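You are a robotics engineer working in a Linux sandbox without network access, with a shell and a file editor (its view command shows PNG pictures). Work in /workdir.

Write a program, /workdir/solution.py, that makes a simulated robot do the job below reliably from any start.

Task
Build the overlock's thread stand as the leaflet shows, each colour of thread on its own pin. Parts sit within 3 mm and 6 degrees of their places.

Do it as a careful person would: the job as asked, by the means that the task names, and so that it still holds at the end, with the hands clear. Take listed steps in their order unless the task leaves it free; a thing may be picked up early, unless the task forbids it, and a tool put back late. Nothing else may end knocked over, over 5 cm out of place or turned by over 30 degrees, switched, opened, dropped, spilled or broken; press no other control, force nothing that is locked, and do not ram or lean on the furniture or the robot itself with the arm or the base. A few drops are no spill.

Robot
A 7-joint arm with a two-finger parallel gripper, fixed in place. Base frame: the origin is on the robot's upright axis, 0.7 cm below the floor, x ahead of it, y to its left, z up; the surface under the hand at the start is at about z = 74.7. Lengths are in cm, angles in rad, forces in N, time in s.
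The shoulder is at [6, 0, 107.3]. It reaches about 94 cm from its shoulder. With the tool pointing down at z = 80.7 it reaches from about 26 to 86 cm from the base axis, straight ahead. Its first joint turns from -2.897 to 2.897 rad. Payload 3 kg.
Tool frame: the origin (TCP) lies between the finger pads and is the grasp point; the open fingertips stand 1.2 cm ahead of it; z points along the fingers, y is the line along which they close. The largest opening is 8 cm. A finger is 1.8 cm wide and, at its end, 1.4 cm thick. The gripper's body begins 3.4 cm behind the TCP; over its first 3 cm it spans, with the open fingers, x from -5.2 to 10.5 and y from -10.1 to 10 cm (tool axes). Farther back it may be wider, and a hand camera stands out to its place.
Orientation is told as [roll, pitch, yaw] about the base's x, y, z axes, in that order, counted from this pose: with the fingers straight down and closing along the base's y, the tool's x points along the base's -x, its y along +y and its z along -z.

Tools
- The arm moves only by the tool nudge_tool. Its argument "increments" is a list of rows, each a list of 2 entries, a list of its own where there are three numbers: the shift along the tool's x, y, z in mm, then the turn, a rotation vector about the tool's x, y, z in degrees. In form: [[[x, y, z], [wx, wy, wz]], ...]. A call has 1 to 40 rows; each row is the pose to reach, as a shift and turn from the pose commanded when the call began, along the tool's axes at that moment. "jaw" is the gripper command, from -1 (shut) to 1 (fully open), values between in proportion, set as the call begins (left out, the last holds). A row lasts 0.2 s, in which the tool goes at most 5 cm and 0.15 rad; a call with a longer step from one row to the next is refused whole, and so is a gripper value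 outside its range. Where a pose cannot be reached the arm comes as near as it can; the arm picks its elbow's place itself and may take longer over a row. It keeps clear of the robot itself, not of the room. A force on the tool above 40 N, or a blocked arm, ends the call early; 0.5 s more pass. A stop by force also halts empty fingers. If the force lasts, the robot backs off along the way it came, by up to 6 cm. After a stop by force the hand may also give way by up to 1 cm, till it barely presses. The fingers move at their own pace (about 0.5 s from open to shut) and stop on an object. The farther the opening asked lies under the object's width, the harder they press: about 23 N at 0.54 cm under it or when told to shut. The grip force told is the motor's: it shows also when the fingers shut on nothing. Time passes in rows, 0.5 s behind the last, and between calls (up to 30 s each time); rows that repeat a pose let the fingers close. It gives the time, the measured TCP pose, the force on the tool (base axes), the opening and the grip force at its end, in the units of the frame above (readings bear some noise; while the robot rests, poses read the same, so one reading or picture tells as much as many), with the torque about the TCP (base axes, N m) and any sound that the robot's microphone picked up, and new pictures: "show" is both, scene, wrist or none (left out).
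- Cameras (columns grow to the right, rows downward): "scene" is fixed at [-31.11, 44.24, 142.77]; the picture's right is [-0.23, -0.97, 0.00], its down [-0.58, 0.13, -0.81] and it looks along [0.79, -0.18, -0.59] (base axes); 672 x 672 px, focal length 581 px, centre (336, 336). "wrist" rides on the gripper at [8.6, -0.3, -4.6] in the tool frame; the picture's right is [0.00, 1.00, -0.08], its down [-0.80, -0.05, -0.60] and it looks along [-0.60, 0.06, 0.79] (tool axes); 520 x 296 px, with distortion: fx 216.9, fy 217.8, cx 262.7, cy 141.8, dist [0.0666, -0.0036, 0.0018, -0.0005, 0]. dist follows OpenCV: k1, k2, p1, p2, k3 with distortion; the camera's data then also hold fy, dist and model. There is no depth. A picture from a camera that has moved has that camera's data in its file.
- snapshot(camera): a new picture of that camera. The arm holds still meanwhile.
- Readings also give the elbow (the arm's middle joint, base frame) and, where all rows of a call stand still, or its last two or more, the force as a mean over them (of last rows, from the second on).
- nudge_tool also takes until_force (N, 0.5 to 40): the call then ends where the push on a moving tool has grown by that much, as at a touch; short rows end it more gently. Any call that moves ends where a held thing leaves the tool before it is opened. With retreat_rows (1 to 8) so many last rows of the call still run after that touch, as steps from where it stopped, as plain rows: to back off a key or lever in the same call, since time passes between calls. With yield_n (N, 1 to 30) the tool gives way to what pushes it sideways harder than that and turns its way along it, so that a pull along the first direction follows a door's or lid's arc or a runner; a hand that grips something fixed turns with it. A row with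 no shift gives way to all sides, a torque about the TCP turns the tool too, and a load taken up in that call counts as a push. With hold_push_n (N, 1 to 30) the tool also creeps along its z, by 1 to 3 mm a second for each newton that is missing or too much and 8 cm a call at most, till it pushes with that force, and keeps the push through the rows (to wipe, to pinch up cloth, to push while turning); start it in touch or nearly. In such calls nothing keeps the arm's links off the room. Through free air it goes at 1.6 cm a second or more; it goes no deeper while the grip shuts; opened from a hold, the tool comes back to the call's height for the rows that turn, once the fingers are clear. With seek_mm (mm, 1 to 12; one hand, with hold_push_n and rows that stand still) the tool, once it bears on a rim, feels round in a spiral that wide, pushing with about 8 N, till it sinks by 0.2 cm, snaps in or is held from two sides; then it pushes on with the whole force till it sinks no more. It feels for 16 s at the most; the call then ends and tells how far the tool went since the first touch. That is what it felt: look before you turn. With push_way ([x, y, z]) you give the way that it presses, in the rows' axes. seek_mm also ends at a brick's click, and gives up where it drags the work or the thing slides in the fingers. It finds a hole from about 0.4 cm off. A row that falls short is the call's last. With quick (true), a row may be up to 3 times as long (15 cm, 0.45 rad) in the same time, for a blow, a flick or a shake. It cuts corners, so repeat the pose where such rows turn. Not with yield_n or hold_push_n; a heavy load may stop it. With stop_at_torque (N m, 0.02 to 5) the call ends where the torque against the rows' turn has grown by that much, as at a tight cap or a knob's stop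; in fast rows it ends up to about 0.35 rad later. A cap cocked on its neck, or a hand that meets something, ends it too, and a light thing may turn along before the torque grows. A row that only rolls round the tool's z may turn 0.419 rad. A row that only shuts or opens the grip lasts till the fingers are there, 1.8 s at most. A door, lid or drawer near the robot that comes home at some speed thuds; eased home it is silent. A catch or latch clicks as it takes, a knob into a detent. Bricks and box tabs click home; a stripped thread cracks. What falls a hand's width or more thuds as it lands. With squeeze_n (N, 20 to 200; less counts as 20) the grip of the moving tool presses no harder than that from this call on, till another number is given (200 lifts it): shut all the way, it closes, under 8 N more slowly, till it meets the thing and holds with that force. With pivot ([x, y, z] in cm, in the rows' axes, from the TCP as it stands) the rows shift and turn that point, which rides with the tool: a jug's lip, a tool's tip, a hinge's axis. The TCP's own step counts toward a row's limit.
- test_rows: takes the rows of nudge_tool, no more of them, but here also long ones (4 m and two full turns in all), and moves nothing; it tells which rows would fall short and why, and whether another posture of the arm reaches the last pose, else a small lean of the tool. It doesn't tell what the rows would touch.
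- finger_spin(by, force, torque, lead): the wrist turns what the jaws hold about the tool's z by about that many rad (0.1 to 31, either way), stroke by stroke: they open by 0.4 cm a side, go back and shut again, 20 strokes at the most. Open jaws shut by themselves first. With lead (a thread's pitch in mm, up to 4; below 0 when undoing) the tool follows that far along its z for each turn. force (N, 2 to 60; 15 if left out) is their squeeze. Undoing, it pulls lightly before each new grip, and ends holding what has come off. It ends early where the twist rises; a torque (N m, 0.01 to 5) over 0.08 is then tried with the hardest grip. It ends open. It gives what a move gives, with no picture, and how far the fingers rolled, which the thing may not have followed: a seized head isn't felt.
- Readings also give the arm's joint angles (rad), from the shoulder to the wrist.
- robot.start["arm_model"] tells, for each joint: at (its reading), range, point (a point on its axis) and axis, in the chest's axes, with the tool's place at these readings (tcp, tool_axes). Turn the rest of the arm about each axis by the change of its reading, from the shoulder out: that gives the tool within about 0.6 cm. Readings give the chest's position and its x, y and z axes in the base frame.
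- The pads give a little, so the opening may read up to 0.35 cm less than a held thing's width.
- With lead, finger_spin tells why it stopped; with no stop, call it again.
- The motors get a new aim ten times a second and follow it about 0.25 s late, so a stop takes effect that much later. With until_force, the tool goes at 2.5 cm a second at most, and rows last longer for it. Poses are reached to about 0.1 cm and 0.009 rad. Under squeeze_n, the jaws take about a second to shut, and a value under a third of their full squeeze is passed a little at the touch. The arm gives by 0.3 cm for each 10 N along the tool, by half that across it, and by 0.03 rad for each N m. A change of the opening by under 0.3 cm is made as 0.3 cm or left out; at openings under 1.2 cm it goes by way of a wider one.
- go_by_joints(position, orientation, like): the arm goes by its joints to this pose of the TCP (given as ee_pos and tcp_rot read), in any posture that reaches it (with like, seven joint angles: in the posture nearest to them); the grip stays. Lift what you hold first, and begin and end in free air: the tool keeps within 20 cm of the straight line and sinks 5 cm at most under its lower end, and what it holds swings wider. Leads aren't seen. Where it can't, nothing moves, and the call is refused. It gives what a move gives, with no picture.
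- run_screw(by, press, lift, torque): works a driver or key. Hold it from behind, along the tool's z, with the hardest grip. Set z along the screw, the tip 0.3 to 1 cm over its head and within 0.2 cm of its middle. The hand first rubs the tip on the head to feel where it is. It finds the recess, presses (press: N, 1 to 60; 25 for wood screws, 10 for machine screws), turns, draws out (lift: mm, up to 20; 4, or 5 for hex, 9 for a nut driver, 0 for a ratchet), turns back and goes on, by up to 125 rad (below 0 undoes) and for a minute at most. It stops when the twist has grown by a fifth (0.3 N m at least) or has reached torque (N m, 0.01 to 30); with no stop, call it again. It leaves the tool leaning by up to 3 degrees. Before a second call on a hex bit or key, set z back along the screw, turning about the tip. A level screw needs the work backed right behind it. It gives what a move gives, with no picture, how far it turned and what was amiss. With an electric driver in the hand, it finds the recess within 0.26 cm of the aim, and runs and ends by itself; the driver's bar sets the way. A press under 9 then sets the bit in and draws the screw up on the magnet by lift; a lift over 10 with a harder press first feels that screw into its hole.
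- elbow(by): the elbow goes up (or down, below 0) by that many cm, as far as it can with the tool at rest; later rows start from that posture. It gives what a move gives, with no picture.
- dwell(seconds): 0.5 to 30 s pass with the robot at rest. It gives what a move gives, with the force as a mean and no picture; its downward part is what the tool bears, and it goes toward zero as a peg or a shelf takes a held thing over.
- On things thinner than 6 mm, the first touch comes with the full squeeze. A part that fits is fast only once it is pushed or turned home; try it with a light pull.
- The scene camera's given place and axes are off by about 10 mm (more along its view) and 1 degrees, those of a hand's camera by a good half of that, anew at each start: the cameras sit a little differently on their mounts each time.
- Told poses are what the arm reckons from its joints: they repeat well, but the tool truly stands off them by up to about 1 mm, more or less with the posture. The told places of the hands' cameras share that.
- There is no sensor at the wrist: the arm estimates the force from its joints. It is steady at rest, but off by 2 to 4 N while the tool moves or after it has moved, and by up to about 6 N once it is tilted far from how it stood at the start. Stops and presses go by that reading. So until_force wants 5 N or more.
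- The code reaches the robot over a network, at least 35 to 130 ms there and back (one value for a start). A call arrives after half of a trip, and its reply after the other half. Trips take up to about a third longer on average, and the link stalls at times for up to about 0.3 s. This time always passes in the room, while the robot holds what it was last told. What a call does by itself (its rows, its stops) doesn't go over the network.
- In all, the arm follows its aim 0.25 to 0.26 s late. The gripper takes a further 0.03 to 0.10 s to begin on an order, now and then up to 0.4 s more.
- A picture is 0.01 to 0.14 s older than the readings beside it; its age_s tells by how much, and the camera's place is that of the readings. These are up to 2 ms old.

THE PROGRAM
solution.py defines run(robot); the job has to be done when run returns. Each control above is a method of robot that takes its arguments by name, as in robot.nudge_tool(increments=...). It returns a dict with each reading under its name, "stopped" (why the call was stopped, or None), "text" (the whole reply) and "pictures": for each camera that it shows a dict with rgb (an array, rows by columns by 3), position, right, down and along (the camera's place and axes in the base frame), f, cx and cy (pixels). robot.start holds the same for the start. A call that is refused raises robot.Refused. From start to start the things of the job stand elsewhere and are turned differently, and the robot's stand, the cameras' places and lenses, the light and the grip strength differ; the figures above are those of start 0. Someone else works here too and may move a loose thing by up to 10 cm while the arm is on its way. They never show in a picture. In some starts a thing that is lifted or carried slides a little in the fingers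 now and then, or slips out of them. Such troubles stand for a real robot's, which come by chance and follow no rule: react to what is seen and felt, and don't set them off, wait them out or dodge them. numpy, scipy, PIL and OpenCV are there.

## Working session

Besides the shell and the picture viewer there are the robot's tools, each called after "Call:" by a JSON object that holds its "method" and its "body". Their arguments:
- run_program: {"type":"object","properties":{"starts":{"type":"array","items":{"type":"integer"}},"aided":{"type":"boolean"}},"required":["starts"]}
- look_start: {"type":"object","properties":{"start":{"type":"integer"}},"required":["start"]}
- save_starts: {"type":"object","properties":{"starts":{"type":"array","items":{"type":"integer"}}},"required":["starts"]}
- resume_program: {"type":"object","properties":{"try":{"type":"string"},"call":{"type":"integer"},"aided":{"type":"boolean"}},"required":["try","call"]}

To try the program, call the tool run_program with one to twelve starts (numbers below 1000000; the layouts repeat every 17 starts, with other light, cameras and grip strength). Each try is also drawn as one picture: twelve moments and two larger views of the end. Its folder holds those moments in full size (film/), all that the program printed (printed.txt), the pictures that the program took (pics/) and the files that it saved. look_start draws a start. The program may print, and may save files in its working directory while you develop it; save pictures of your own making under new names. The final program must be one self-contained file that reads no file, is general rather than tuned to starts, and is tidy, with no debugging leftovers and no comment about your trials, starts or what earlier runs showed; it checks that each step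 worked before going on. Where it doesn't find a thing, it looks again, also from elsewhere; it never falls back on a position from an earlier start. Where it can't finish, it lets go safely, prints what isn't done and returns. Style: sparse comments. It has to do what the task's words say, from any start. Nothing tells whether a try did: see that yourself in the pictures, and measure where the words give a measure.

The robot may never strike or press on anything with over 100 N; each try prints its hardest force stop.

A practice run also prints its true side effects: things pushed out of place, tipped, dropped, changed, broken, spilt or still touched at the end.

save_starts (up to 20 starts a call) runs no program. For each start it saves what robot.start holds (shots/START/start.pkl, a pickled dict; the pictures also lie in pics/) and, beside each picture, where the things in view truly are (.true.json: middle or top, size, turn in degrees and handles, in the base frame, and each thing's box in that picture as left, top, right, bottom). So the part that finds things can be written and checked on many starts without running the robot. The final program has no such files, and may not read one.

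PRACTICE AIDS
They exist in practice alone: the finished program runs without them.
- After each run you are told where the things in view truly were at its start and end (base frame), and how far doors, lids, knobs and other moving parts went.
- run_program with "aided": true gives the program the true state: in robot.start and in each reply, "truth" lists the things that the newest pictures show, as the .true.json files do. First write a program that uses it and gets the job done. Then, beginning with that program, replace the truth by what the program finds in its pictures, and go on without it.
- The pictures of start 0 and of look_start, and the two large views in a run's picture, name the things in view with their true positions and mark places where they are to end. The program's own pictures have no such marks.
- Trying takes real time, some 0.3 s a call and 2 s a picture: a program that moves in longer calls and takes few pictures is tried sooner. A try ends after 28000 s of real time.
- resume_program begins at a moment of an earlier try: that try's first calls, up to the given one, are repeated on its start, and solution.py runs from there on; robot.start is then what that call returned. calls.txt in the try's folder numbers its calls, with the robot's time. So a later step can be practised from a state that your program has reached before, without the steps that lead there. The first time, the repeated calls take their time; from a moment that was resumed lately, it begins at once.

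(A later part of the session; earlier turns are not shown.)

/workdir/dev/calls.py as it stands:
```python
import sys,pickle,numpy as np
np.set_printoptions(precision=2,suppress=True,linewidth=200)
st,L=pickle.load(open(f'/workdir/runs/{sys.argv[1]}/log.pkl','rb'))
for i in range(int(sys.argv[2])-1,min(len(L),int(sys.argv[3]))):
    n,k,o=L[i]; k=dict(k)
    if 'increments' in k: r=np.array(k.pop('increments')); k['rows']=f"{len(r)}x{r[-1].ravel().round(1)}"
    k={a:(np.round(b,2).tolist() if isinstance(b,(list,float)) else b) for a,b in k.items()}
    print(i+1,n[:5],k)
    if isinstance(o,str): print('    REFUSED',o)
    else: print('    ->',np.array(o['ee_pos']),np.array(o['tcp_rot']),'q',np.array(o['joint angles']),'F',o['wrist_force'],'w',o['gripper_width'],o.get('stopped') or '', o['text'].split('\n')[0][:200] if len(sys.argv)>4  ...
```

Call:
{"method": "run_program", "body": {"starts": [34,35,36,26,28,30,14,33], "aided": true}}

```text
start 34: the program ran to its end; ended at 1436 s after 813 calls; force stops 0; side effects: stand mast was dropped, not set down; stand arm was dropped, not set down; stand cone was dropped, not set down; picture: runs/017_start34/film.png
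truly, at the start (base frame, cm): thread stand base middle [63.0, 27.9, 78.6], turned -46.0 degrees; cone dish middle [34.7, 29.8, 75.2], turned 115.0 degrees; cone adapter middle [16.3, 41.1, 76.6], turned -134.0 degrees; overlock cone middle [82.5, 3.6, 79.2], turned 83.0 degrees; cone dish middle [28.4, 55.0, 75.2], turned -166.0 degrees; cone adapter middle [51.5, -7.1, 76.6], turned 103.0 degrees; overlock cone middle [45.3, 9.0, 79.2], turned -38.0 degrees; cone dish middle [39.5, 52.9, 75.2], turned 40.0 degrees; cone adapter middle [31.3, 18.3, 76.6], turned -42.0 degrees; overlock cone middle [73.9, -7.5, 79.2], turned -157.0 degrees; cone dish middle [24.8, 41.2, 75.2], turned 122.0 degrees; cone adapter middle [40.3, 42.9, 76.6], turned 16.0 degrees; overlock cone middle [60.7, 1.7, 79.2], turned -70.0 degrees; square mast middle [73.8, 8.0, 85.4], turned 31.0 degrees; thread guide arm middle [53.4, 20.3, 75.6], turned -33.0 degrees; mast block middle [73.8, 8.0, 76.0], turned -65.0 degrees
truly, at the end (base frame, cm): thread stand base middle [63.0, 27.9, 78.6], turned -46.0 degrees; cone dish middle [59.3, 29.2, 76.5], turned 120.0 degrees; overlock cone middle [59.3, 29.4, 80.8], turned -100.0 degrees; cone dish middle [64.3, 24.0, 76.5], turned -167.0 degrees; overlock cone middle [64.4, 24.1, 80.8], turned -38.0 degrees; cone dish middle [69.4, 18.8, 76.5], turned -51.0 degrees; overlock cone middle [72.8, 12.2, 79.0], turned -141.0 degrees; cone dish middle [54.2, 34.5, 76.5], turned 122.0 degrees; cone adapter middle [64.5, 39.5, 75.9], turned -142.0 degrees; overlock cone middle [54.1, 34.5, 80.8], turned 131.0 degrees; square mast middle [65.4, 30.3, 85.9], turned -136.0 degrees; thread guide arm middle [63.4, 28.3, 94.6], turned -46.0 degrees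; mast block middle [73.8, 7.8, 76.0], turned -68.0 degrees; leaflet middle [93.9, 32.0, 87.8], turned 130.0 degrees
The leaflet shows: white, yellow, blue, red
Trying again, as the grip on the dish failed.
The dish is not where it should be.
The adapter has slipped out.
The adapter is not where it should be.
The white cone has slipped out.
The white cone is not where it should be.
The red cone has slipped out.
The red cone is not where it should be.
The yellow cone has slipped out.
The yellow cone is not where it should be.
The mast has slipped out.
The mast is not where it should be.
The mast has slipped out.
The mast is not where it should be.
The mast has slipped out.
The mast is not where it should be.
The guide arm has slipped out.
The guide arm is not where it should be.
Stopped, as not everything has stayed in its place. Not done: cones.

start 35: the program ran to its end; ended at 1126 s after 614 calls; force stops 0; side effects: stand mast was dropped, not set down; stand cone was dropped, not set down; stand cone was dropped, not set down; picture: runs/017_start35/film.png
truly, at the start (base frame, cm): thread stand base middle [52.6, 58.7, 79.4], turned -44.0 degrees; cone dish middle [21.6, 43.7, 75.4], turned 23.0 degrees; cone adapter middle [58.7, 38.4, 77.0], turned 172.0 degrees; overlock cone middle [71.5, 59.4, 80.0], turned 97.0 degrees; cone dish middle [33.4, 72.4, 75.4], turned -14.0 degrees; cone adapter middle [39.9, 32.9, 77.0], turned -155.0 degrees; overlock cone middle [44.9, 27.7, 80.0], turned -87.0 degrees; cone dish middle [30.9, 39.6, 75.4], turned 95.0 degrees; cone adapter middle [26.5, 50.1, 77.0], turned 28.0 degrees; overlock cone middle [68.2, 34.6, 80.0], turned -144.0 degrees; cone dish middle [19.9, 62.4, 75.4], turned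 178.0 degrees; cone adapter middle [79.5, 25.2, 77.0], turned -52.0 degrees; overlock cone middle [58.5, 14.6, 80.0], turned -92.0 degrees; square mast middle [77.1, 43.3, 87.2], turned -151.0 degrees; thread guide arm middle [43.6, 49.7, 76.0], turned -36.0 degrees
truly, at the end (base frame, cm): thread stand base middle [52.6, 58.7, 79.4], turned -44.0 degrees; cone dish middle [42.2, 66.0, 76.9], turned 24.0 degrees; cone adapter middle [54.2, 54.3, 79.0], turned 172.0 degrees; overlock cone middle [51.8, 66.5, 78.7], turned 178.0 degrees; cone dish middle [60.3, 48.3, 76.9], turned -13.0 degrees; overlock cone middle [48.1, 60.0, 82.0], turned -11.0 degrees; cone dish middle [48.1, 60.1, 76.9], turned 97.0 degrees; cone adapter middle [42.2, 66.0, 79.0], turned 29.0 degrees; overlock cone middle [51.7, 43.8, 77.2], turned 64.0 degrees; cone dish middle [54.2, 54.3, 76.9], turned 178.0 degrees; overlock cone middle [60.3, 48.3, 82.0], turned -120.0 degrees; square mast middle [50.7, 49.4, 77.5], turned -78.0 degrees; thread guide arm middle [41.5, 50.2, 76.0], turned -30.0 degrees
The leaflet shows: yellow, blue, red, white
The yellow cone has slipped out.
The yellow cone is not where it should be.
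The red cone has slipped out.
The red cone is not where it should be.
The red cone has slipped out.
The red cone is not where it should be.
The mast has slipped out.
The mast is not where it should be.
Stopped, as the mast is nowhere to be seen. Not done: mast, guide arm.

start 36: the program ran to its end; ended at 1191 s after 636 calls; force stops 0; side effects: none; picture: runs/017_start36/film.png
truly, at the start (base frame, cm): thread stand base middle [79.0, -6.9, 78.0], turned -86.0 degrees; cone dish middle [53.4, -26.8, 74.4], turned -180.0 degrees; cone adapter middle [77.5, 12.3, 75.9], turned -168.0 degrees; overlock cone middle [79.1, -44.8, 78.6], turned 144.0 degrees; cone dish middle [77.0, 19.1, 74.4], turned 76.0 degrees; cone adapter middle [49.2, -36.8, 75.9], turned 113.0 degrees; overlock cone middle [57.0, -50.7, 78.6], turned -109.0 degrees; cone dish middle [57.1, 20.7, 74.4], turned -88.0 degrees; cone adapter middle [56.9, -6.8, 75.9], turned -61.0 degrees; overlock cone middle [58.2, -36.5, 78.6], turned -81.0 degrees; cone dish middle [54.9, 9.1, 74.4], turned 161.0 degrees; cone adapter middle [85.6, -27.6, 75.9], turned 159.0 degrees; overlock cone middle [45.1, -42.3, 78.6], turned -141.0 degrees; square mast middle [65.0, -31.3, 85.1], turned 107.0 degrees; thread guide arm middle [64.0, -7.0, 74.9], turned -104.0 degrees; mast block middle [65.0, -31.3, 75.3], turned -73.0 degrees
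truly, at the end (base frame, cm): thread stand base middle [79.0, -6.9, 78.0], turned -86.0 degrees; cone dish middle [76.2, 4.4, 75.8], turned -174.0 degrees; cone adapter middle [76.8, -3.3, 77.6], turned 169.0 degrees; overlock cone middle [88.3, 0.7, 76.0], turned 177.0 degrees; cone dish middle [77.4, -10.9, 75.8], turned 81.0 degrees; overlock cone middle [65.8, -8.2, 76.0], turned -134.0 degrees; cone dish middle [76.8, -3.3, 75.8], turned -85.0 degrees; cone adapter middle [76.2, 4.4, 77.6], turned -159.0 degrees; overlock cone middle [77.5, -11.0, 80.3], turned -76.0 degrees; cone dish middle [77.9, -18.5, 75.8], turned 167.0 degrees; overlock cone middle [78.0, -18.7, 80.3], turned -160.0 degrees; square mast middle [68.9, 25.6, 74.6], turned 130.0 degrees; thread guide arm middle [60.5, -9.0, 74.9], turned -115.0 degrees
The leaflet shows: yellow, red, blue, white
The dish has slipped out.
The dish is not where it should be.
Trying again, as the grip on the dish failed.
The dish is not where it should be.
The adapter has slipped out.
The adapter is not where it should be.
The white cone has slipped out.
The white cone is not where it should be.
The red cone has slipped out.
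The red cone is not where it should be.
The yellow cone has slipped out.
The yellow cone is not where it should be.
The mast has slipped out.
The mast is not where it should be.
The mast is not where it should be.
Stopped, as the mast is nowhere to be seen. Not done: mast, guide arm.

start 26: the program ran to its end; ended at 1213 s after 684 calls; force stops 0; side effects: stand cone was dropped, not set down; stand cone was dropped, not set down; stand mast was dropped, not set down; picture: runs/017_start26/film.png
truly, at the start (base frame, cm): thread stand base middle [71.6, 24.7, 78.7], turned -43.0 degrees; cone dish middle [45.3, 51.3, 74.7], turned -78.0 degrees; cone adapter middle [47.4, 10.9, 76.4], turned -79.0 degrees; overlock cone middle [48.2, 4.2, 79.3], turned 58.0 degrees; cone dish middle [49.9, 43.5, 74.7], turned 117.0 degrees; cone adapter middle [74.0, 0.3, 76.4], turned 26.0 degrees; overlock cone middle [77.2, -27.3, 79.3], turned 80.0 degrees; cone dish middle [43.5, 37.9, 74.7], turned -97.0 degrees; cone adapter middle [65.7, -7.9, 76.4], turned -141.0 degrees; overlock cone middle [70.0, -12.5, 79.3], turned 160.0 degrees; cone dish middle [38.5, 19.6, 74.7], turned -62.0 degrees; cone adapter middle [72.4, -17.9, 76.4], turned 92.0 degrees; overlock cone middle [92.6, -8.0, 79.3], turned 143.0 degrees; square mast middle [86.5, 4.7, 86.4], turned -21.0 degrees; thread guide arm middle [58.9, 16.2, 75.3], turned -66.0 degrees
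truly, at the end (base frame, cm): thread stand base middle [71.6, 24.7, 78.7], turned -43.0 degrees; cone dish middle [67.2, 26.1, 76.2], turned -76.0 degrees; overlock cone middle [60.9, 31.8, 81.2], turned 45.0 degrees; cone dish middle [73.3, 20.4, 76.2], turned 121.0 degrees; overlock cone middle [67.1, 26.2, 81.2], turned 127.0 degrees; cone dish middle [60.9, 31.7, 76.2], turned -95.0 degrees; overlock cone middle [73.3, 20.5, 81.2], turned 41.0 degrees; cone dish middle [79.4, 14.7, 76.2], turned 179.0 degrees; overlock cone middle [79.5, 14.7, 81.2], turned 130.0 degrees; square mast middle [78.2, 34.5, 75.0], turned -57.0 degrees; thread guide arm middle [58.9, 16.2, 75.3], turned -66.0 degrees; leaflet middle [79.1, 52.8, 86.9], turned -56.0 degrees
The leaflet shows: yellow, blue, red, white
The dish has slipped out.
The dish is not where it should be.
The dish has slipped out.
The dish is not where it should be.
Trying again, as the grip on the dish failed.
The dish is not where it should be.
The yellow cone has slipped out.
The yellow cone is not where it should be.
The red cone has slipped out.
The red cone is not where it should be.
The red cone has slipped out.
The red cone is not where it should be.
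The mast has slipped out.
Trying again, as the arm was held up.
The mast is not where it should be.
The mast has slipped out.
Trying again, as the arm was held up.
The mast is not where it should be.
Stopped, as the mast is nowhere to be seen. Not done: mast, guide arm.

start 28: the program ran to its end; ended at 1362 s after 775 calls; force stops 0; side effects: none; picture: runs/017_start28/film.png
truly, at the start (base frame, cm): thread stand base middle [42.1, 52.3, 77.4], turned -21.0 degrees; cone dish middle [16.3, 50.8, 73.6], turned -20.0 degrees; cone adapter middle [9.5, 67.6, 75.1], turned -154.0 degrees; overlock cone middle [60.5, 8.3, 78.0], turned 156.0 degrees; cone dish middle [5.9, 56.5, 73.6], turned -99.0 degrees; cone adapter middle [20.4, 30.4, 75.1], turned 54.0 degrees; overlock cone middle [40.5, 16.9, 78.0], turned -89.0 degrees; cone dish middle [18.2, 71.5, 73.6], turned 139.0 degrees; cone adapter middle [25.8, 35.3, 75.1], turned -9.0 degrees; overlock cone middle [67.8, 42.4, 78.0], turned 145.0 degrees; cone dish middle [14.2, 40.0, 73.6], turned 12.0 degrees; cone adapter middle [34.8, 26.5, 75.1], turned -156.0 degrees; overlock cone middle [50.7, 21.0, 78.0], turned -115.0 degrees; square mast middle [60.1, 35.8, 84.8], turned 124.0 degrees; thread guide arm middle [36.3, 38.2, 74.1], turned -38.0 degrees; mast block middle [60.1, 35.8, 74.5], turned -47.0 degrees
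truly, at the end (base frame, cm): thread stand base middle [42.1, 52.3, 77.4], turned -21.0 degrees; cone dish middle [37.7, 51.9, 75.0], turned -26.0 degrees; overlock cone middle [30.2, 54.8, 79.8], turned 151.0 degrees; cone dish middle [45.2, 49.1, 75.0], turned -105.0 degrees; overlock cone middle [37.7, 52.0, 79.8], turned 155.0 degrees; cone dish middle [52.7, 46.3, 75.0], turned -106.0 degrees; overlock cone middle [45.2, 49.2, 79.8], turned -116.0 degrees; cone dish middle [30.2, 54.7, 75.0], turned 126.0 degrees; cone adapter middle [52.7, 46.3, 77.0], turned 39.0 degrees; overlock cone middle [52.7, 46.4, 79.8], turned -120.0 degrees; square mast middle [70.6, 45.3, 73.8], turned 62.0 degrees; thread guide arm middle [36.3, 38.2, 74.1], turned -38.0 degrees; leaflet middle [78.3, 58.0, 86.1], turned 142.0 degrees; mast block middle [60.0, 35.7, 74.5], turned -48.0 degrees
The leaflet shows: yellow, red, blue, white
Trying again, as the arm was held up.
The adapter has slipped out.
The adapter is not where it should be.
The adapter has slipped out.
The adapter is not where it should be.
The adapter is not where it should be.
The adapter is not where it should be.
The adapter is not where it should be.
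The adapter is not where it should be.
The adapter has slipped out.
The adapter is not where it should be.
Trying again, as the arm was held up.
The red cone has slipped out.
The red cone is not where it should be.
The red cone has slipped out.
The red cone is not where it should be.
The mast has slipped out.
The mast is not where it should be.
Stopped, as the mast can't be reached. Not done: mast, guide arm.

start 30: the program ran to its end; ended at 925 s after 597 calls; force stops 48, the hardest at 76 N; side effects: none; picture: runs/017_start30/film.png
truly, at the start (base frame, cm): thread stand base middle [59.5, 35.4, 78.1], turned -58.0 degrees; cone dish middle [31.1, 44.4, 74.1], turned -141.0 degrees; cone adapter middle [27.2, 38.1, 75.7], turned 81.0 degrees; overlock cone middle [67.3, 7.5, 78.7], turned -166.0 degrees; cone dish middle [19.5, 43.8, 74.1], turned -64.0 degrees; cone adapter middle [37.1, 16.4, 75.7], turned 167.0 degrees; overlock cone middle [59.6, 14.5, 78.7], turned -59.0 degrees; cone dish middle [26.1, 58.0, 74.1], turned 30.0 degrees; cone adapter middle [26.3, 29.2, 75.7], turned -145.0 degrees; overlock cone middle [45.8, 12.8, 78.7], turned 90.0 degrees; cone dish middle [47.1, 61.1, 74.1], turned -150.0 degrees; cone adapter middle [61.4, -1.4, 75.7], turned 180.0 degrees; overlock cone middle [86.0, 9.7, 78.7], turned -146.0 degrees; square mast middle [72.7, 16.6, 85.9], turned -53.0 degrees; thread guide arm middle [46.5, 28.9, 74.6], turned -40.0 degrees; leaflet middle [61.5, 67.0, 85.8], turned -48.0 degrees
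truly, at the end (base frame, cm): thread stand base middle [59.5, 35.4, 78.1], turned -58.0 degrees; cone dish middle [60.0, 30.8, 75.6], turned -139.0 degrees; cone adapter middle [60.0, 30.8, 77.7], turned -127.0 degrees; overlock cone middle [67.0, 7.2, 78.7], turned -154.0 degrees; cone dish middle [51.1, 45.1, 75.6], turned -64.0 degrees; cone adapter middle [51.1, 45.1, 77.7], turned 170.0 degrees; overlock cone middle [59.8, -9.2, 78.7], turned -53.0 degrees; cone dish middle [55.5, 38.0, 75.6], turned 33.0 degrees; cone adapter middle [55.5, 38.0, 77.7], turned 112.0 degrees; overlock cone middle [45.8, 12.8, 78.7], turned 90.0 degrees; cone dish middle [64.4, 23.6, 75.6], turned 92.0 degrees; cone adapter middle [16.3, 37.6, 75.0], turned 158.0 degrees; overlock cone middle [86.0, 9.7, 78.7], turned -146.0 degrees; square mast middle [72.7, 16.6, 85.9], turned -53.0 degrees; thread guide arm middle [46.5, 28.9, 74.6], turned -40.0 degrees
 grip on the dish failed.
The dish is not where it should be.
The dish has slipped out.
The dish is not where it should be.
The dish has slipped out.
The dish is not where it should be.
The adapter has slipped out.
The adapter is not where it should be.
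Trying again, as the arm was held up.
Trying again, as the arm was held up.
Trying again, as the arm was held up.
Trying again, as the arm was held up.
Trying again, as the arm was held up.
Trying again, as the arm was held up.
Trying again, as the arm was held up.
Trying again, as the arm was held up.
Trying again, as the arm was held up.
Trying again, as the arm was held up.
Trying again, as the arm was held up.
Trying again, as the arm was held up.
Trying again, as the arm was held up.
Trying again, as the arm was held up.
Trying again, as the arm was held up.
Trying again, as the arm was held up.
Trying again, as the arm was held up.
Trying again, as the arm was held up.
Trying again, as the arm was held up.
Trying again, as the arm was held up.
Trying again, as the arm was held up.
Trying again, as the arm was held up.
Trying again, as the arm was held up.
Trying again, as the arm was held up.
Trying again, as the arm was held up.
Trying again, as the arm was held up.
Trying again, as the arm was held up.
Trying again, as the arm was held up.
Trying again, as the arm was held up.
Trying again, as the arm was held up.
Trying again, as the arm was held up.
Trying again, as the arm was held up.
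Trying again, as the arm was held up.
Trying again, as the arm was held up.
Trying again, as the arm was held up.
Trying again, as the arm was held up.
Trying again, as the arm was held up.
Trying again, as the arm was held up.
Trying again, as the arm was held up.
Trying again, as the arm was held up.
Trying again, as the arm was held up.
Trying again, as the arm was held up.
Trying again, as the arm was held up.
Trying again, as the arm was held up.
Trying again, as the arm was held up.
Trying again, as the arm was held up.
Trying again, as the arm was held up.
Trying again, as the arm was held up.
Trying again, as the arm was held up.
Trying again, as the arm was held up.
Trying again, as the arm was held up.
Trying again, as the arm was held up.
Trying again, as the arm was held up.
Trying again, as the arm was held up.
Trying again, as the arm was held up.
Trying again, as the arm was held up.
Trying again, as the arm was held up.
Stopped, as it took too many tries. Not done: adapters, cones, mast, guide arm.

start 14: the program ran to its end; ended at 2218 s after 1141 calls; force stops 2, the hardest at 66 N; side effects: none; picture: runs/017_start14/film.png
truly, at the start (base frame, cm): thread stand base middle [37.1, 58.9, 78.7], turned 160.0 degrees; cone dish middle [14.3, 59.0, 75.0], turned 137.0 degrees; cone adapter middle [27.1, 30.9, 76.5], turned 111.0 degrees; overlock cone middle [74.8, 49.2, 79.2], turned -77.0 degrees; cone dish middle [6.9, 53.5, 75.0], turned 47.0 degrees; cone adapter middle [44.6, 28.0, 76.5], turned -153.0 degrees; overlock cone middle [57.6, 14.6, 79.2], turned 153.0 degrees; cone dish middle [15.1, 68.5, 75.0], turned 179.0 degrees; cone adapter middle [58.6, 37.1, 76.5], turned 84.0 degrees; overlock cone middle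 [75.5, 37.3, 79.2], turned 173.0 degrees; cone dish middle [16.7, 46.6, 75.0], turned -51.0 degrees; cone adapter middle [53.3, 47.2, 76.5], turned 100.0 degrees; overlock cone middle [57.6, 22.6, 79.2], turned 57.0 degrees; square mast middle [64.2, 52.3, 85.7], turned 117.0 degrees; thread guide arm middle [40.0, 43.2, 75.5], turned -24.0 degrees
truly, at the end (base frame, cm): thread stand base middle [37.1, 58.9, 78.7], turned 160.0 degrees; cone dish middle [34.1, 62.0, 76.4], turned 132.0 degrees; overlock cone middle [48.4, 56.7, 81.0], turned 36.0 degrees; cone dish middle [41.3, 59.3, 76.4], turned 42.0 degrees; overlock cone middle [41.2, 59.4, 81.0], turned -137.0 degrees; cone dish middle [26.9, 64.7, 76.4], turned 172.0 degrees; overlock cone middle [45.2, 63.6, 77.3], turned -102.0 degrees; cone dish middle [48.5, 56.7, 76.4], turned -54.0 degrees; cone adapter middle [34.1, 62.1, 78.3], turned -137.0 degrees; overlock cone middle [26.9, 64.7, 81.0], turned 48.0 degrees; square mast middle [41.7, 36.8, 76.2], turned -114.0 degrees; thread guide arm middle [40.0, 43.3, 75.5], turned -24.0 degrees
The leaflet shows: yellow, red, blue, white
The dish has slipped out.
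The dish is not where it should be.
Trying again, as the arm was held up.
The adapter has slipped out.
The adapter is not where it should be.
The adapter has slipped out.
The adapter is not where it should be.
The adapter has slipped out.
The adapter is not where it should be.
The adapter has slipped out.
The adapter is not where it should be.
The adapter is not where it should be.
The white cone has slipped out.
The white cone is not where it should be.
Trying again, as the arm was held up.
The white cone has slipped out.
The white cone is not where it should be.
The white cone has slipped out.
The white cone is not where it should be.
The blue cone has slipped out.
The blue cone is not where it should be.
Trying again, as the arm was held up.
Trying again, as the arm was held up.
Trying again, as the arm was held up.
The yellow cone has slipped out.
The yellow cone is not where it should be.
Trying again, as the arm was held up.
Trying again, as the arm was held up.
Trying again, as the arm was held up.
Trying again, as the arm was held up.
The mast has slipped out.
The mast is not where it should be.
Trying again, as the arm was held up.
Trying again, as the arm was held up.
Trying again, as the arm was held up.
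Trying again, as the arm was held up.
Stopped, as the mast is nowhere to be seen. Not done: mast, guide arm.

start 33: the program ran to its end; ended at 1069 s after 619 calls; force stops 0; side effects: stand arm was dropped, not set down; stand mast was dropped, not set down; stand cone was dropped, not set down; stand cone was dropped, not set down; picture: runs/017_start33/film.png
truly, at the start (base frame, cm): thread stand base middle [58.6, 35.9, 77.6], turned -52.0 degrees; cone dish middle [23.3, 29.3, 73.6], turned 90.0 degrees; cone adapter middle [45.5, 51.4, 75.3], turned -45.0 degrees; overlock cone middle [71.6, -2.6, 78.2], turned 128.0 degrees; cone dish middle [35.1, 41.1, 73.6], turned 158.0 degrees; cone adapter middle [28.5, 48.1, 75.3], turned -15.0 degrees; overlock cone middle [79.4, 27.4, 78.2], turned 71.0 degrees; cone dish middle [38.5, 52.6, 73.6], turned -76.0 degrees; cone adapter middle [59.9, 9.2, 75.3], turned 66.0 degrees; overlock cone middle [48.9, 11.0, 78.2], turned 51.0 degrees; cone dish middle [32.4, 60.0, 73.6], turned -64.0 degrees; cone adapter middle [40.5, 23.1, 75.3], turned 21.0 degrees; overlock cone middle [87.3, 3.0, 78.2], turned 113.0 degrees; square mast middle [76.3, 10.7, 85.3], turned -56.0 degrees; thread guide arm middle [46.6, 27.9, 74.2], turned -48.0 degrees
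truly, at the end (base frame, cm): thread stand base middle [58.6, 35.9, 77.6], turned -52.0 degrees; cone dish middle [49.2, 44.6, 75.1], turned 157.0 degrees; cone adapter middle [45.9, 61.5, 74.5], turned -155.0 degrees; overlock cone middle [49.2, 44.6, 80.1], turned 121.0 degrees; cone dish middle [59.5, 31.4, 75.1], turned 151.0 degrees; cone adapter middle [49.2, 44.6, 77.2], turned -24.0 degrees; overlock cone middle [54.3, 37.8, 80.1], turned 45.0 degrees; cone dish middle [64.7, 24.9, 75.1], turned -83.0 degrees; overlock cone middle [59.5, 31.5, 80.1], turned 44.0 degrees; cone dish middle [54.3, 38.0, 75.1], turned -71.0 degrees; overlock cone middle [64.6, 24.9, 80.1], turned 162.0 degrees; square mast middle [62.2, 34.3, 76.0], turned 38.0 degrees; thread guide arm middle [48.6, 29.7, 74.2], turned -43.0 degrees; leaflet middle [57.8, 65.0, 86.6], turned -45.0 degrees
The leaflet shows: yellow, red, blue, white
The adapter has slipped out.
The adapter is not where it should be.
The adapter has slipped out.
The adapter is not where it should be.
The guide arm has slipped out.
The guide arm is not where it should be.
The adapter is not where it should be.
The adapter is not where it should be.
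The adapter is not where it should be.
The blue cone has slipped out.
The blue cone is not where it should be.
The red cone has slipped out.
Trying again, as the arm was held up.
The red cone is not where it should be.
The mast has slipped out.
The mast is not where it should be.
Stopped, as the mast can't be reached. Not done: mast, guide arm.
```

```bash
cd /workdir && for s in 30 14; do echo "== $s"; grep -E "STOP|SOUND|>>|REFUS|found.*err|grip.*tilt -?[1-9]" runs/017_start$s/log.txt | grep -v "is not where\|has slipped" | cut -c1-170 | awk '{k=$0; sub(/^[0-9]+ /,"",k); if (c[substr(k,1,18)]++<9) print}' | head -90; done
```

```text
== 30
56 >> The leaflet shows: yellow, blue, red, white
66 >> Trying again, as the grip on the dish failed.
75 found dish [12.67 49.87 73.5 ] 0.74 0.75  | err [-0.13  0.07 -0.06] tilt 0.0/0
111 >> DROP dish 0.38
121 found dish [38.4  52.71 73.5 ] 0.81 0.76  | err [-0.1   0.01 -0.06] tilt 0.0/0
133 SOUND heard: thud
133 >> DROP dish 0.18
143 found dish [42.   49.07 73.5 ] 0.84 0.78  | err [-0.1   0.07 -0.06] tilt 0.0/0
302 SOUND heard: thud
302 >> DROP adapter 0.92
316 found adapter [57.75  9.47 75.01] 0.75 0.69 lying | err [-0.    0.08 -0.14] tilt 94.0/94
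330 found adapter [57.77  9.47 75.01] 0.71 0.78 lying | err [ 0.02  0.08 -0.14] tilt 94.0/94
358 grip adapter -0.06 13.5 tilt -16
363 STOP stopped in row 13: the force on the tool passed its limit at 50 N (the readings are from after the stop); the commanded pose is now the measured one
364 >> Trying again, as the arm was held up.
368 STOP stopped in row 11: the force on the tool passed its limit at 63 N (the readings are from after the stop); the commanded pose is now the measured one
368 >> Trying again, as the arm was held up.
372 STOP stopped in row 10: the arm was blocked (hand on something outside); the commanded pose is now the measured one
372 >> Trying again, as the arm was held up.
376 STOP stopped in row 10: the arm was blocked (hand on something outside); the commanded pose is now the measured one
376 >> Trying again, as the arm was held up.
380 STOP stopped in row 11: the force on the tool passed its limit at 76 N (the readings are from after the stop); the commanded pose is now the measured one
380 >> Trying again, as the arm was held up.
384 STOP stopped in row 11: the force on the tool passed its limit at 56 N (the readings are from after the stop); the commanded pose is now the measured one
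384 >> Trying again, as the arm was held up.
388 STOP stopped in row 11: the force on the tool passed its limit at 57 N (the readings are from after the stop); the commanded pose is now the measured one
388 >> Trying again, as the arm was held up.
392 STOP stopped in row 11: the force on the tool passed its limit at 52 N (the readings are from after the stop); the commanded pose is now the measured one
392 >> Trying again, as the arm was held up.
396 STOP stopped in row 11: the force on the tool passed its limit at 50 N (the readings are from after the stop); the commanded pose is now the measured one
588 >> Stopped, as it took too many tries. Not done: adapters, cones, mast, guide arm.
595 SOUND heard: thud
== 14
56 >> The leaflet shows: yellow, red, blue, white
139 SOUND heard: thud
139 >> DROP dish 0.22
149 found dish [17.63 67.83 74.5 ] 0.67 0.78  | err [-0.07  0.03 -0.01] tilt 0.0/0
182 STOP stopped in row 7: the held thing left the tool; the commanded pose is now the measured one
182 >> Trying again, as the arm was held up.
195 found adapter [27.35 31.25 74.5 ] 0.86 0.77  | err [-0.05  0.05 -0.04] tilt 0.0/0
254 SOUND heard: thud, thud
254 >> DROP adapter 0.18
264 found adapter [67.35 31.38 75.87] 0.78 0.73 lying | err [-0.01  0.09 -0.07] tilt 94.0/94
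272 found adapter [67.34 31.37 75.87] 0.76 0.71 lying | err [-0.02  0.08 -0.07] tilt 94.0/94
286 SOUND heard: thud
286 >> DROP adapter 0.63
296 found adapter [42.4  53.17 75.96] 0.41 0.45  | err [-0.03  0.09  0.02] tilt 2.3/180
304 found adapter [42.53 52.96 75.85] 0.35 0.51  | err [ 0.03 -0.   -0.09] tilt 3.1/180
312 grip adapter 0.3 5.0 tilt 12
336 grip adapter -0.06 11.2 tilt -8
338 STOP stopped in row 8: the held thing left the tool; the commanded pose is now the measured one
338 SOUND heard: thud, thud
347 found adapter [57.09 43.68 75.87] 0.85 0.71 lying | err [-0.04  0.12 -0.07] tilt 94.0/94
358 found adapter [57.1  43.65 75.87] 0.78 0.75 lying | err [-0.03  0.1  -0.07] tilt 94.0/94
366 grip adapter -0.02 10.0 tilt 26
371 STOP stopped in row 1: the force on the tool passed its limit at 66 N (the readings are from after the stop); the commanded pose is now the measured one
386 STOP stopped in row 1: the force on the tool passed its limit at 57 N (the readings are from after the stop); the commanded pose is now the measured one
402 found adapter [10.06 47.26 75.87] 0.92 0.71 lying | err [-0.05  0.12 -0.07] tilt 94.0/94
410 found adapter [10.04 47.27 75.87] 0.73 0.69 lying | err [-0.06  0.12 -0.07] tilt 94.0/94
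418 grip adapter -0.04 8.7 tilt -8
421 REFUSED go_by_joints it found no way there; nothing moved
469 STOP stopped in row 3: the held thing left the tool; the commanded pose is now the measured one
469 SOUND heard: thud
478 found white cone [57.69 22.64 74.5 ] 0.8 0.6  | err [-0.01  0.04 -0.03] tilt 0.0/0
485 STOP stopped in row 8: the held thing left the tool; the commanded pose is now the measured one
485 >> Trying again, as the arm was held up.
497 found white cone [57.69 22.66 74.5 ] 0.79 0.6  | err [-0.01  0.06 -0.03] tilt 0.0/0
508 SOUND heard: thud
508 >> DROP white cone 0.42
518 found white cone [50.38 42.44 74.5 ] 0.81 0.59  | err [-0.02  0.04 -0.03] tilt 0.0/0
552 SOUND heard: thud
552 >> DROP blue cone 0.68
601 REFUSED go_by_joints it found no way there; nothing moved
603 >> Trying again, as the arm was held up.
649 REFUSED go_by_joints it found no way there; nothing moved
666 >> SKIP blue cone [{'name': 'overlock cone', 'centre': [47.3, 59.3, 84.1], 'size': [4.7, 4.7, 9.3], 'yaw': 114.0, 'tilt': 40, 'foot_top_z': [79.0, 89.2]}]
674 grip yellow cone 0.01 6.8 tilt 45
681 >> Trying again, as the arm was held up.
683 >> Trying again, as the arm was held up.
730 SOUND heard: thud
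730 >> DROP yellow cone 0.63
742 found yellow cone [56.5  48.21 74.5 ] 0.89 0.57  | err [ 0.    0.11 -0.03] tilt 0.0/0
757 >> Trying again, as the arm was held up.
759 >> Trying again, as the arm was held up.
785 >> Trying again, as the arm was held up.
787 >> Trying again, as the arm was held up.
833 SOUND heard: thud
833 >> DROP mast 0.81
874 found mast [73.29 11.75 75.05] 0.36 0.5 lying | err [ 36.79 -16.02  -1.04] tilt 89.4/97 yaw -5.9
894 REFUSED go_by_joints it found no way there; nothing moved
934 found mast [72.86 10.91 74.84] 0.36 0.49 lying | err [ 36.45 -16.92  -1.37] tilt 90.1/97 yaw -6.5
954 REFUSED go_by_joints it found no way there; nothing moved
994 found mast [73.23 11.45 74.91] 0.35 0.51 lying | err [ 36.69 -16.3   -1.14] tilt 89.2/97 yaw -5.7
1014 REFUSED go_by_joints it found no way there; nothing moved
1054 found mast [73.51 12.11 75.05] 0.35 0.51 lying | err [ 36.99 -15.65  -1.03] tilt 89.3/97 yaw -5.8
1073 REFUSED go_by_joints it found no way there; nothing moved
1123 REFUSED go_by_joints it found no way there; nothing moved
1140 >> Stopped, as the mast is nowhere to be seen. Not done: mast, guide arm.
```

```bash
cd /workdir && python dev/calls.py 017_start30 355 369; sed -n '/^33[0-9]/,/^365/p' runs/017_start30/log.txt | cut -c1-150| head -20; python dev/calls.py 017_start14 366 373;  awk '$1>=366 && $1<=392' runs/017_start14/log.txt | cut -c1-150; ls runs/017_start30/film
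```

```text
355 nudge {'show': 'wrist', 'rows': '1x[-0.  0. -0.  0.  0.  0.]'}
    -> [60.85 10.88 83.16] [ 0.   -0.28  0.44] q [ 0.03  0.4   0.16  2.36  0.1   0.12 -0.36] F [-0.7, -0.9, 3.0] w 5.12  
356 nudge {'rows': '1x[ 0.2 -0.8 -0.1  0.1 -0.   0.4]'}
    -> [60.87 10.78 83.17] [ 0.   -0.28  0.43] q [ 0.03  0.4   0.16  2.36  0.1   0.12 -0.35] F [-0.2, 0.5, 2.5] w 5.12  
357 nudge {'until_force': 12, 'rows': '17x[22.1 -0.  76.9  0.   0.   0. ]'}
    -> [60.84 10.74 75.13] [ 0.   -0.28  0.43] q [ 0.05  0.62  0.14  2.29  0.08 -0.03 -0.36] F [-3.3, 0.7, 2.0] w 5.12  
358 nudge {'jaw': -1.0, 'rows': '1x[-0.  0.  0.  0.  0.  0.]'}
    -> [60.83 10.74 75.14] [ 0.   -0.28  0.43] q [ 0.05  0.62  0.14  2.29  0.08 -0.03 -0.36] F [-4.0, 0.5, 1.4] w 2.64  
359 nudge {'rows': '9x[-22.1   0.  -76.9   0.    0.    0. ]'}
    -> [60.82 10.81 83.12] [ 0.   -0.28  0.43] q [ 0.03  0.4   0.16  2.36  0.09  0.12 -0.35] F [-2.1, 0.5, 1.2] w 2.64  
360 nudge {'rows': '7x[ -50.6    0.  -176.6    0.     0.     0. ]'}
    -> [ 60.74  10.83 101.54] [ 0.   -0.28  0.43] q [-0.   -0.01  0.19  2.32  0.13  0.57 -0.34] F [-2.1, 1.4, -0.9] w 2.64  
361 go_by {'position': [41.08, 35.59, 94.13], 'orientation': [0.87, -0.27, 1.8], 'like': [0.51, 0.47, 0.1, 1.81, 0.43, 1.65, -1.45]}
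    -> [41.09 35.62 94.12] [ 0.86 -0.27  1.8 ] q [ 0.49  0.47  0.13  1.81  0.42  1.64 -1.44] F [3.9, 0.7, 1.1] w 2.64  
362 go_by {'position': [20.07, 45.02, 101.5], 'orientation': [-3.14, -1.22, 0.75], 'like': [1.02, 0.95, 0.02, 1.3, 0.72, 2.72, -2.55]}
    -> [ 20.08  45.03 101.53] [-3.14 -1.22  0.75] q [ 0.96  0.95  0.11  1.31  0.7   2.69 -2.5 ] F [4.8, 0.0, 0.4] w 2.64  
363 nudge {'rows': '14x[194.    0.1 -70.1  -0.   -0.    0. ]'}
    -> [20.1  45.08 86.11] [-3.14 -1.24  0.75] q [ 0.96  1.32  0.15  1.04  0.56  2.6  -2.59] F [2.0, 2.5, 7.3] w 2.64 stopped in row 13: the force on the tool passed its limit at 50 N (the readings are from after the stop); the commanded pose is now the measured one 
364 nudge {'jaw': -1.0, 'rows': '1x[-0. -0.  0.  0.  0.  0.]'}
    -> [20.1  45.08 86.11] [-3.14 -1.24  0.75] q [ 0.96  1.32  0.15  1.04  0.56  2.6  -2.59] F [2.3, 2.5, 7.0] w 2.64  
365 nudge {'jaw': -1.0, 'rows': '1x[-0. -0.  0.  0.  0.  0.]'}
    -> [20.1  45.08 86.11] [-3.14 -1.24  0.75] q [ 0.96  1.32  0.15  1.04  0.56  2.6  -2.59] F [2.2, 2.6, 7.2] w 2.64  
366 nudge {'rows': '4x[-107.6   -0.1   37.4    0.     0.     0. ]'}
    -> [20.09 45.08 97.5 ] [ 3.14 -1.23  0.75] q [ 0.94  1.03  0.14  1.27  0.64  2.65 -2.52] F [3.8, 3.1, -0.4] w 2.64  
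367 go_by {'position': [20.07, 45.02, 97.5], 'orientation': [-3.14, -1.22, 0.75], 'like': [1.02, 1.03, 0.03, 1.25, 0.67, 2.69, -2.59]}
    -> [20.1  45.02 97.49] [-3.13 -1.23  0.74] q [ 0.94  1.03  0.15  1.27  0.65  2.65 -2.53] F [3.7, 2.8, 0.5] w 2.64  
368 nudge {'rows': '12x[156.4   0.1 -56.5   0.    0.   -0. ]'}
    -> [20.01 45.11 86.12] [-3.14 -1.23  0.75] q [ 0.96  1.32  0.15  1.04  0.56  2.6  -2.59] F [2.7, 3.1, 4.9] w 2.64 stopped in row 11: the force on the tool passed its limit at 63 N (the readings are from after the stop); the commanded pose is now the measured one 
369 nudge {'jaw': -1.0, 'rows': '1x[ 0.  0. -0. -0. -0. -0.]'}
    -> [20.02 45.1  86.12] [-3.14 -1.23  0.75] q [ 0.96  1.32  0.15  1.04  0.56  2.6  -2.59] F [2.8, 2.6, 6.6] w 2.64  
330 found adapter [57.77  9.47 75.01] 0.71 0.78 lying | err [ 0.02  0.08 -0.14] tilt 94.0/94
335 seen blue cone 0.89 [ 0.06 -0.01] | err [ 0.01 -0.03 -0.07] tilt 0.0/0
335 seen yellow cone 0.91 [-0.34 -0.28] | err [-0.03  0.05 -0.07] tilt 0.0/0
338 grip blue cone -0.01 1.0 tilt 0
343 hold blue cone 0.75 0.75 37  0 | err [-0.04  0.05 -0.04] tilt 0.2/0
346 hold blue cone 0.74 0.74 38  0 | err [-0.02 -0.   -0.1 ] tilt 0.2/0
346 down blue cone 0 [-0.02  0.02 -0.09] 0.004 [-0.9  1.2  3.9]
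350 seen blue cone 0.89 [-0.08  0.03] | err [-0.07  0.   -0.01] tilt 0.0/0
355 seen adapter 0.76 [ 0.   -0.06] | err [ 0.03  0.01 -0.14] tilt 94.0/94
355 seen yellow cone 0.75 [-0.42 -0.3 ] | err [-0.11  0.03 -0.07] tilt 0.0/0
358 grip adapter -0.06 13.5 tilt -16
363 STOP stopped in row 13: the force on the tool passed its limit at 50 N (the readings are from after the stop); the commanded pose is now the measu
364 >> Trying again, as the arm was held up.
368 STOP stopped in row 11: the force on the tool passed its limit at 63 N (the readings are from after the stop); the commanded pose is now the measu
368 >> Trying again, as the arm was held up.
372 STOP stopped in row 10: the arm was blocked (hand on something outside); the commanded pose is now the measured one
372 >> Trying again, as the arm was held up.
376 STOP stopped in row 10: the arm was blocked (hand on something outside); the commanded pose is now the measured one
376 >> Trying again, as the arm was held up.
380 STOP stopped in row 11: the force on the tool passed its limit at 76 N (the readings are from after the stop); the commanded pose is now the measu
366 nudge {'jaw': -1.0, 'rows': '1x[ 0.  0.  0.  0. -0. -0.]'}
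    -> [54.89 45.73 76.19] [-0.    0.45  2.39] q [ 0.91  0.85 -0.09  1.64 -0.58  0.75 -1.09] F [-1.5, 1.4, 1.3] w 2.44  
367 nudge {'rows': '9x[ 35.1   0.  -71.9   0.    0.   -0. ]'}
    -> [54.84 45.73 84.25] [0.   0.45 2.39] q [ 0.89  0.68 -0.06  1.7  -0.56  0.85 -1.15] F [-0.9, 0.0, 0.7] w 2.44  
368 nudge {'rows': '5x[  62.7    0.  -128.5   -0.    -0.    -0. ]'}
    -> [54.91 45.68 98.56] [0.   0.45 2.39] q [ 0.9   0.46 -0.05  1.67 -0.49  1.08 -1.28] F [-1.4, -1.1, 1.9] w 2.44  
369 go_by {'position': [10.02, 44.67, 98.5], 'orientation': [0.0, -1.19, -1.4], 'like': [1.52, 0.57, 0.06, 1.61, -0.2, 2.14, -3.28]}
    -> [10.03 44.62 98.54] [-0.   -1.19 -1.41] q [ 1.46  0.57  0.13  1.61 -0.21  2.15 -3.25] F [1.1, 0.5, 1.1] w 2.44  
370 nudge {'rows': '12x[157.1  -0.   63.5  -0.   -0.    0. ]'}
    -> [10.15 44.72 81.78] [ 0.   -1.16 -1.41] q [ 1.47  0.84  0.11  1.61 -0.22  1.85 -3.21] F [2.3, -8.1, 4.9] w 2.44  
371 nudge {'show': 'wrist', 'rows': '1x[ 0.  0.  0. -0. -0. -0.]'}
    -> [10.15 44.79 81.94] [ 0.01 -1.16 -1.42] q [ 1.47  0.84  0.11  1.61 -0.22  1.86 -3.2 ] F [0.1, -1.2, 2.5] w 2.44 stopped in row 1: the force on the tool passed its limit at 66 N (the readings are from after the stop); the commanded pose is now the measured one 
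372 nudge {'until_force': 7, 'rows': '1x[ 0.5 -0.   0.2  0.   0.   0. ]'}
    -> [10.11 44.77 81.83] [ 0.01 -1.16 -1.41] q [ 1.47  0.84  0.11  1.61 -0.22  1.86 -3.2 ] F [0.0, 0.0, 0.1] w 2.44 stopped in row 1: the force on the tool changed by as much as was asked; the commanded pose now lies on the row's line, as far along as the tool got 
373 nudge {'show': 'wrist', 'rows': '1x[ 0.  0.  0.  0. -0.  0.]'}
    -> [10.11 44.75 81.88] [ 0.01 -1.17 -1.42] q [ 1.47  0.84  0.11  1.6  -0.22  1.86 -3.2 ] F [-1.0, -0.7, 0.5] w 2.44  
366 grip adapter -0.02 10.0 tilt 26
371 STOP stopped in row 1: the force on the tool passed its limit at 66 N (the readings are from after the stop); the commanded pose is now the measur
371 hold adapter 0.56 0.56 25  0 | err [ 0.08 -0.04  0.03] tilt 1.6/1
373 hold adapter 0.54 0.54 26  0 | err [ 0.02 -0.08 -0.01] tilt 1.2/1
373 down adapter 6.74 [ 0.12  0.05 -2.45] 0.021 [-1.  -0.7  0.5]
376 hold adapter 0.5 0.5 25  0 | err [ 0.03 -0.1  -0.01] tilt 1.6/1
378 hold adapter 0.52 0.52 25  0 | err [ 0.03 -0.1   0.05] tilt 1.6/1
378 down adapter 6.7 [ 0.13  0.02 -2.44] 0.029 [ 0.8 -0.5  5. ]
381 hold adapter 0.53 0.53 26  0 | err [ 0.03 -0.07 -0.05] tilt 3.1/3
383 hold adapter 0.57 0.57 25  0 | err [ 0.03 -0.05 -0.  ] tilt 1.9/2
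383 down adapter 6.72 [ 0.13  0.07 -2.61] 0.033 [ 2.5 -6.1 20.9]
386 STOP stopped in row 1: the force on the tool passed its limit at 57 N (the readings are from after the stop); the commanded pose is now the measur
386 hold adapter 0.52 0.52 26  0 | err [ 0.07 -0.12  0.05] tilt 3.0/3
390 seen adapter 0.14 [-0.  -0.1] | err [ 0.26 -4.9   4.68] tilt 2.8/94
00_0s.png
01_34s.png
02_70s.png
03_113s.png
04_161s.png
05_222s.png
06_313s.png
07_434s.png
08_595s.png
09_696s.png
10_814s.png
11_925s.png
```

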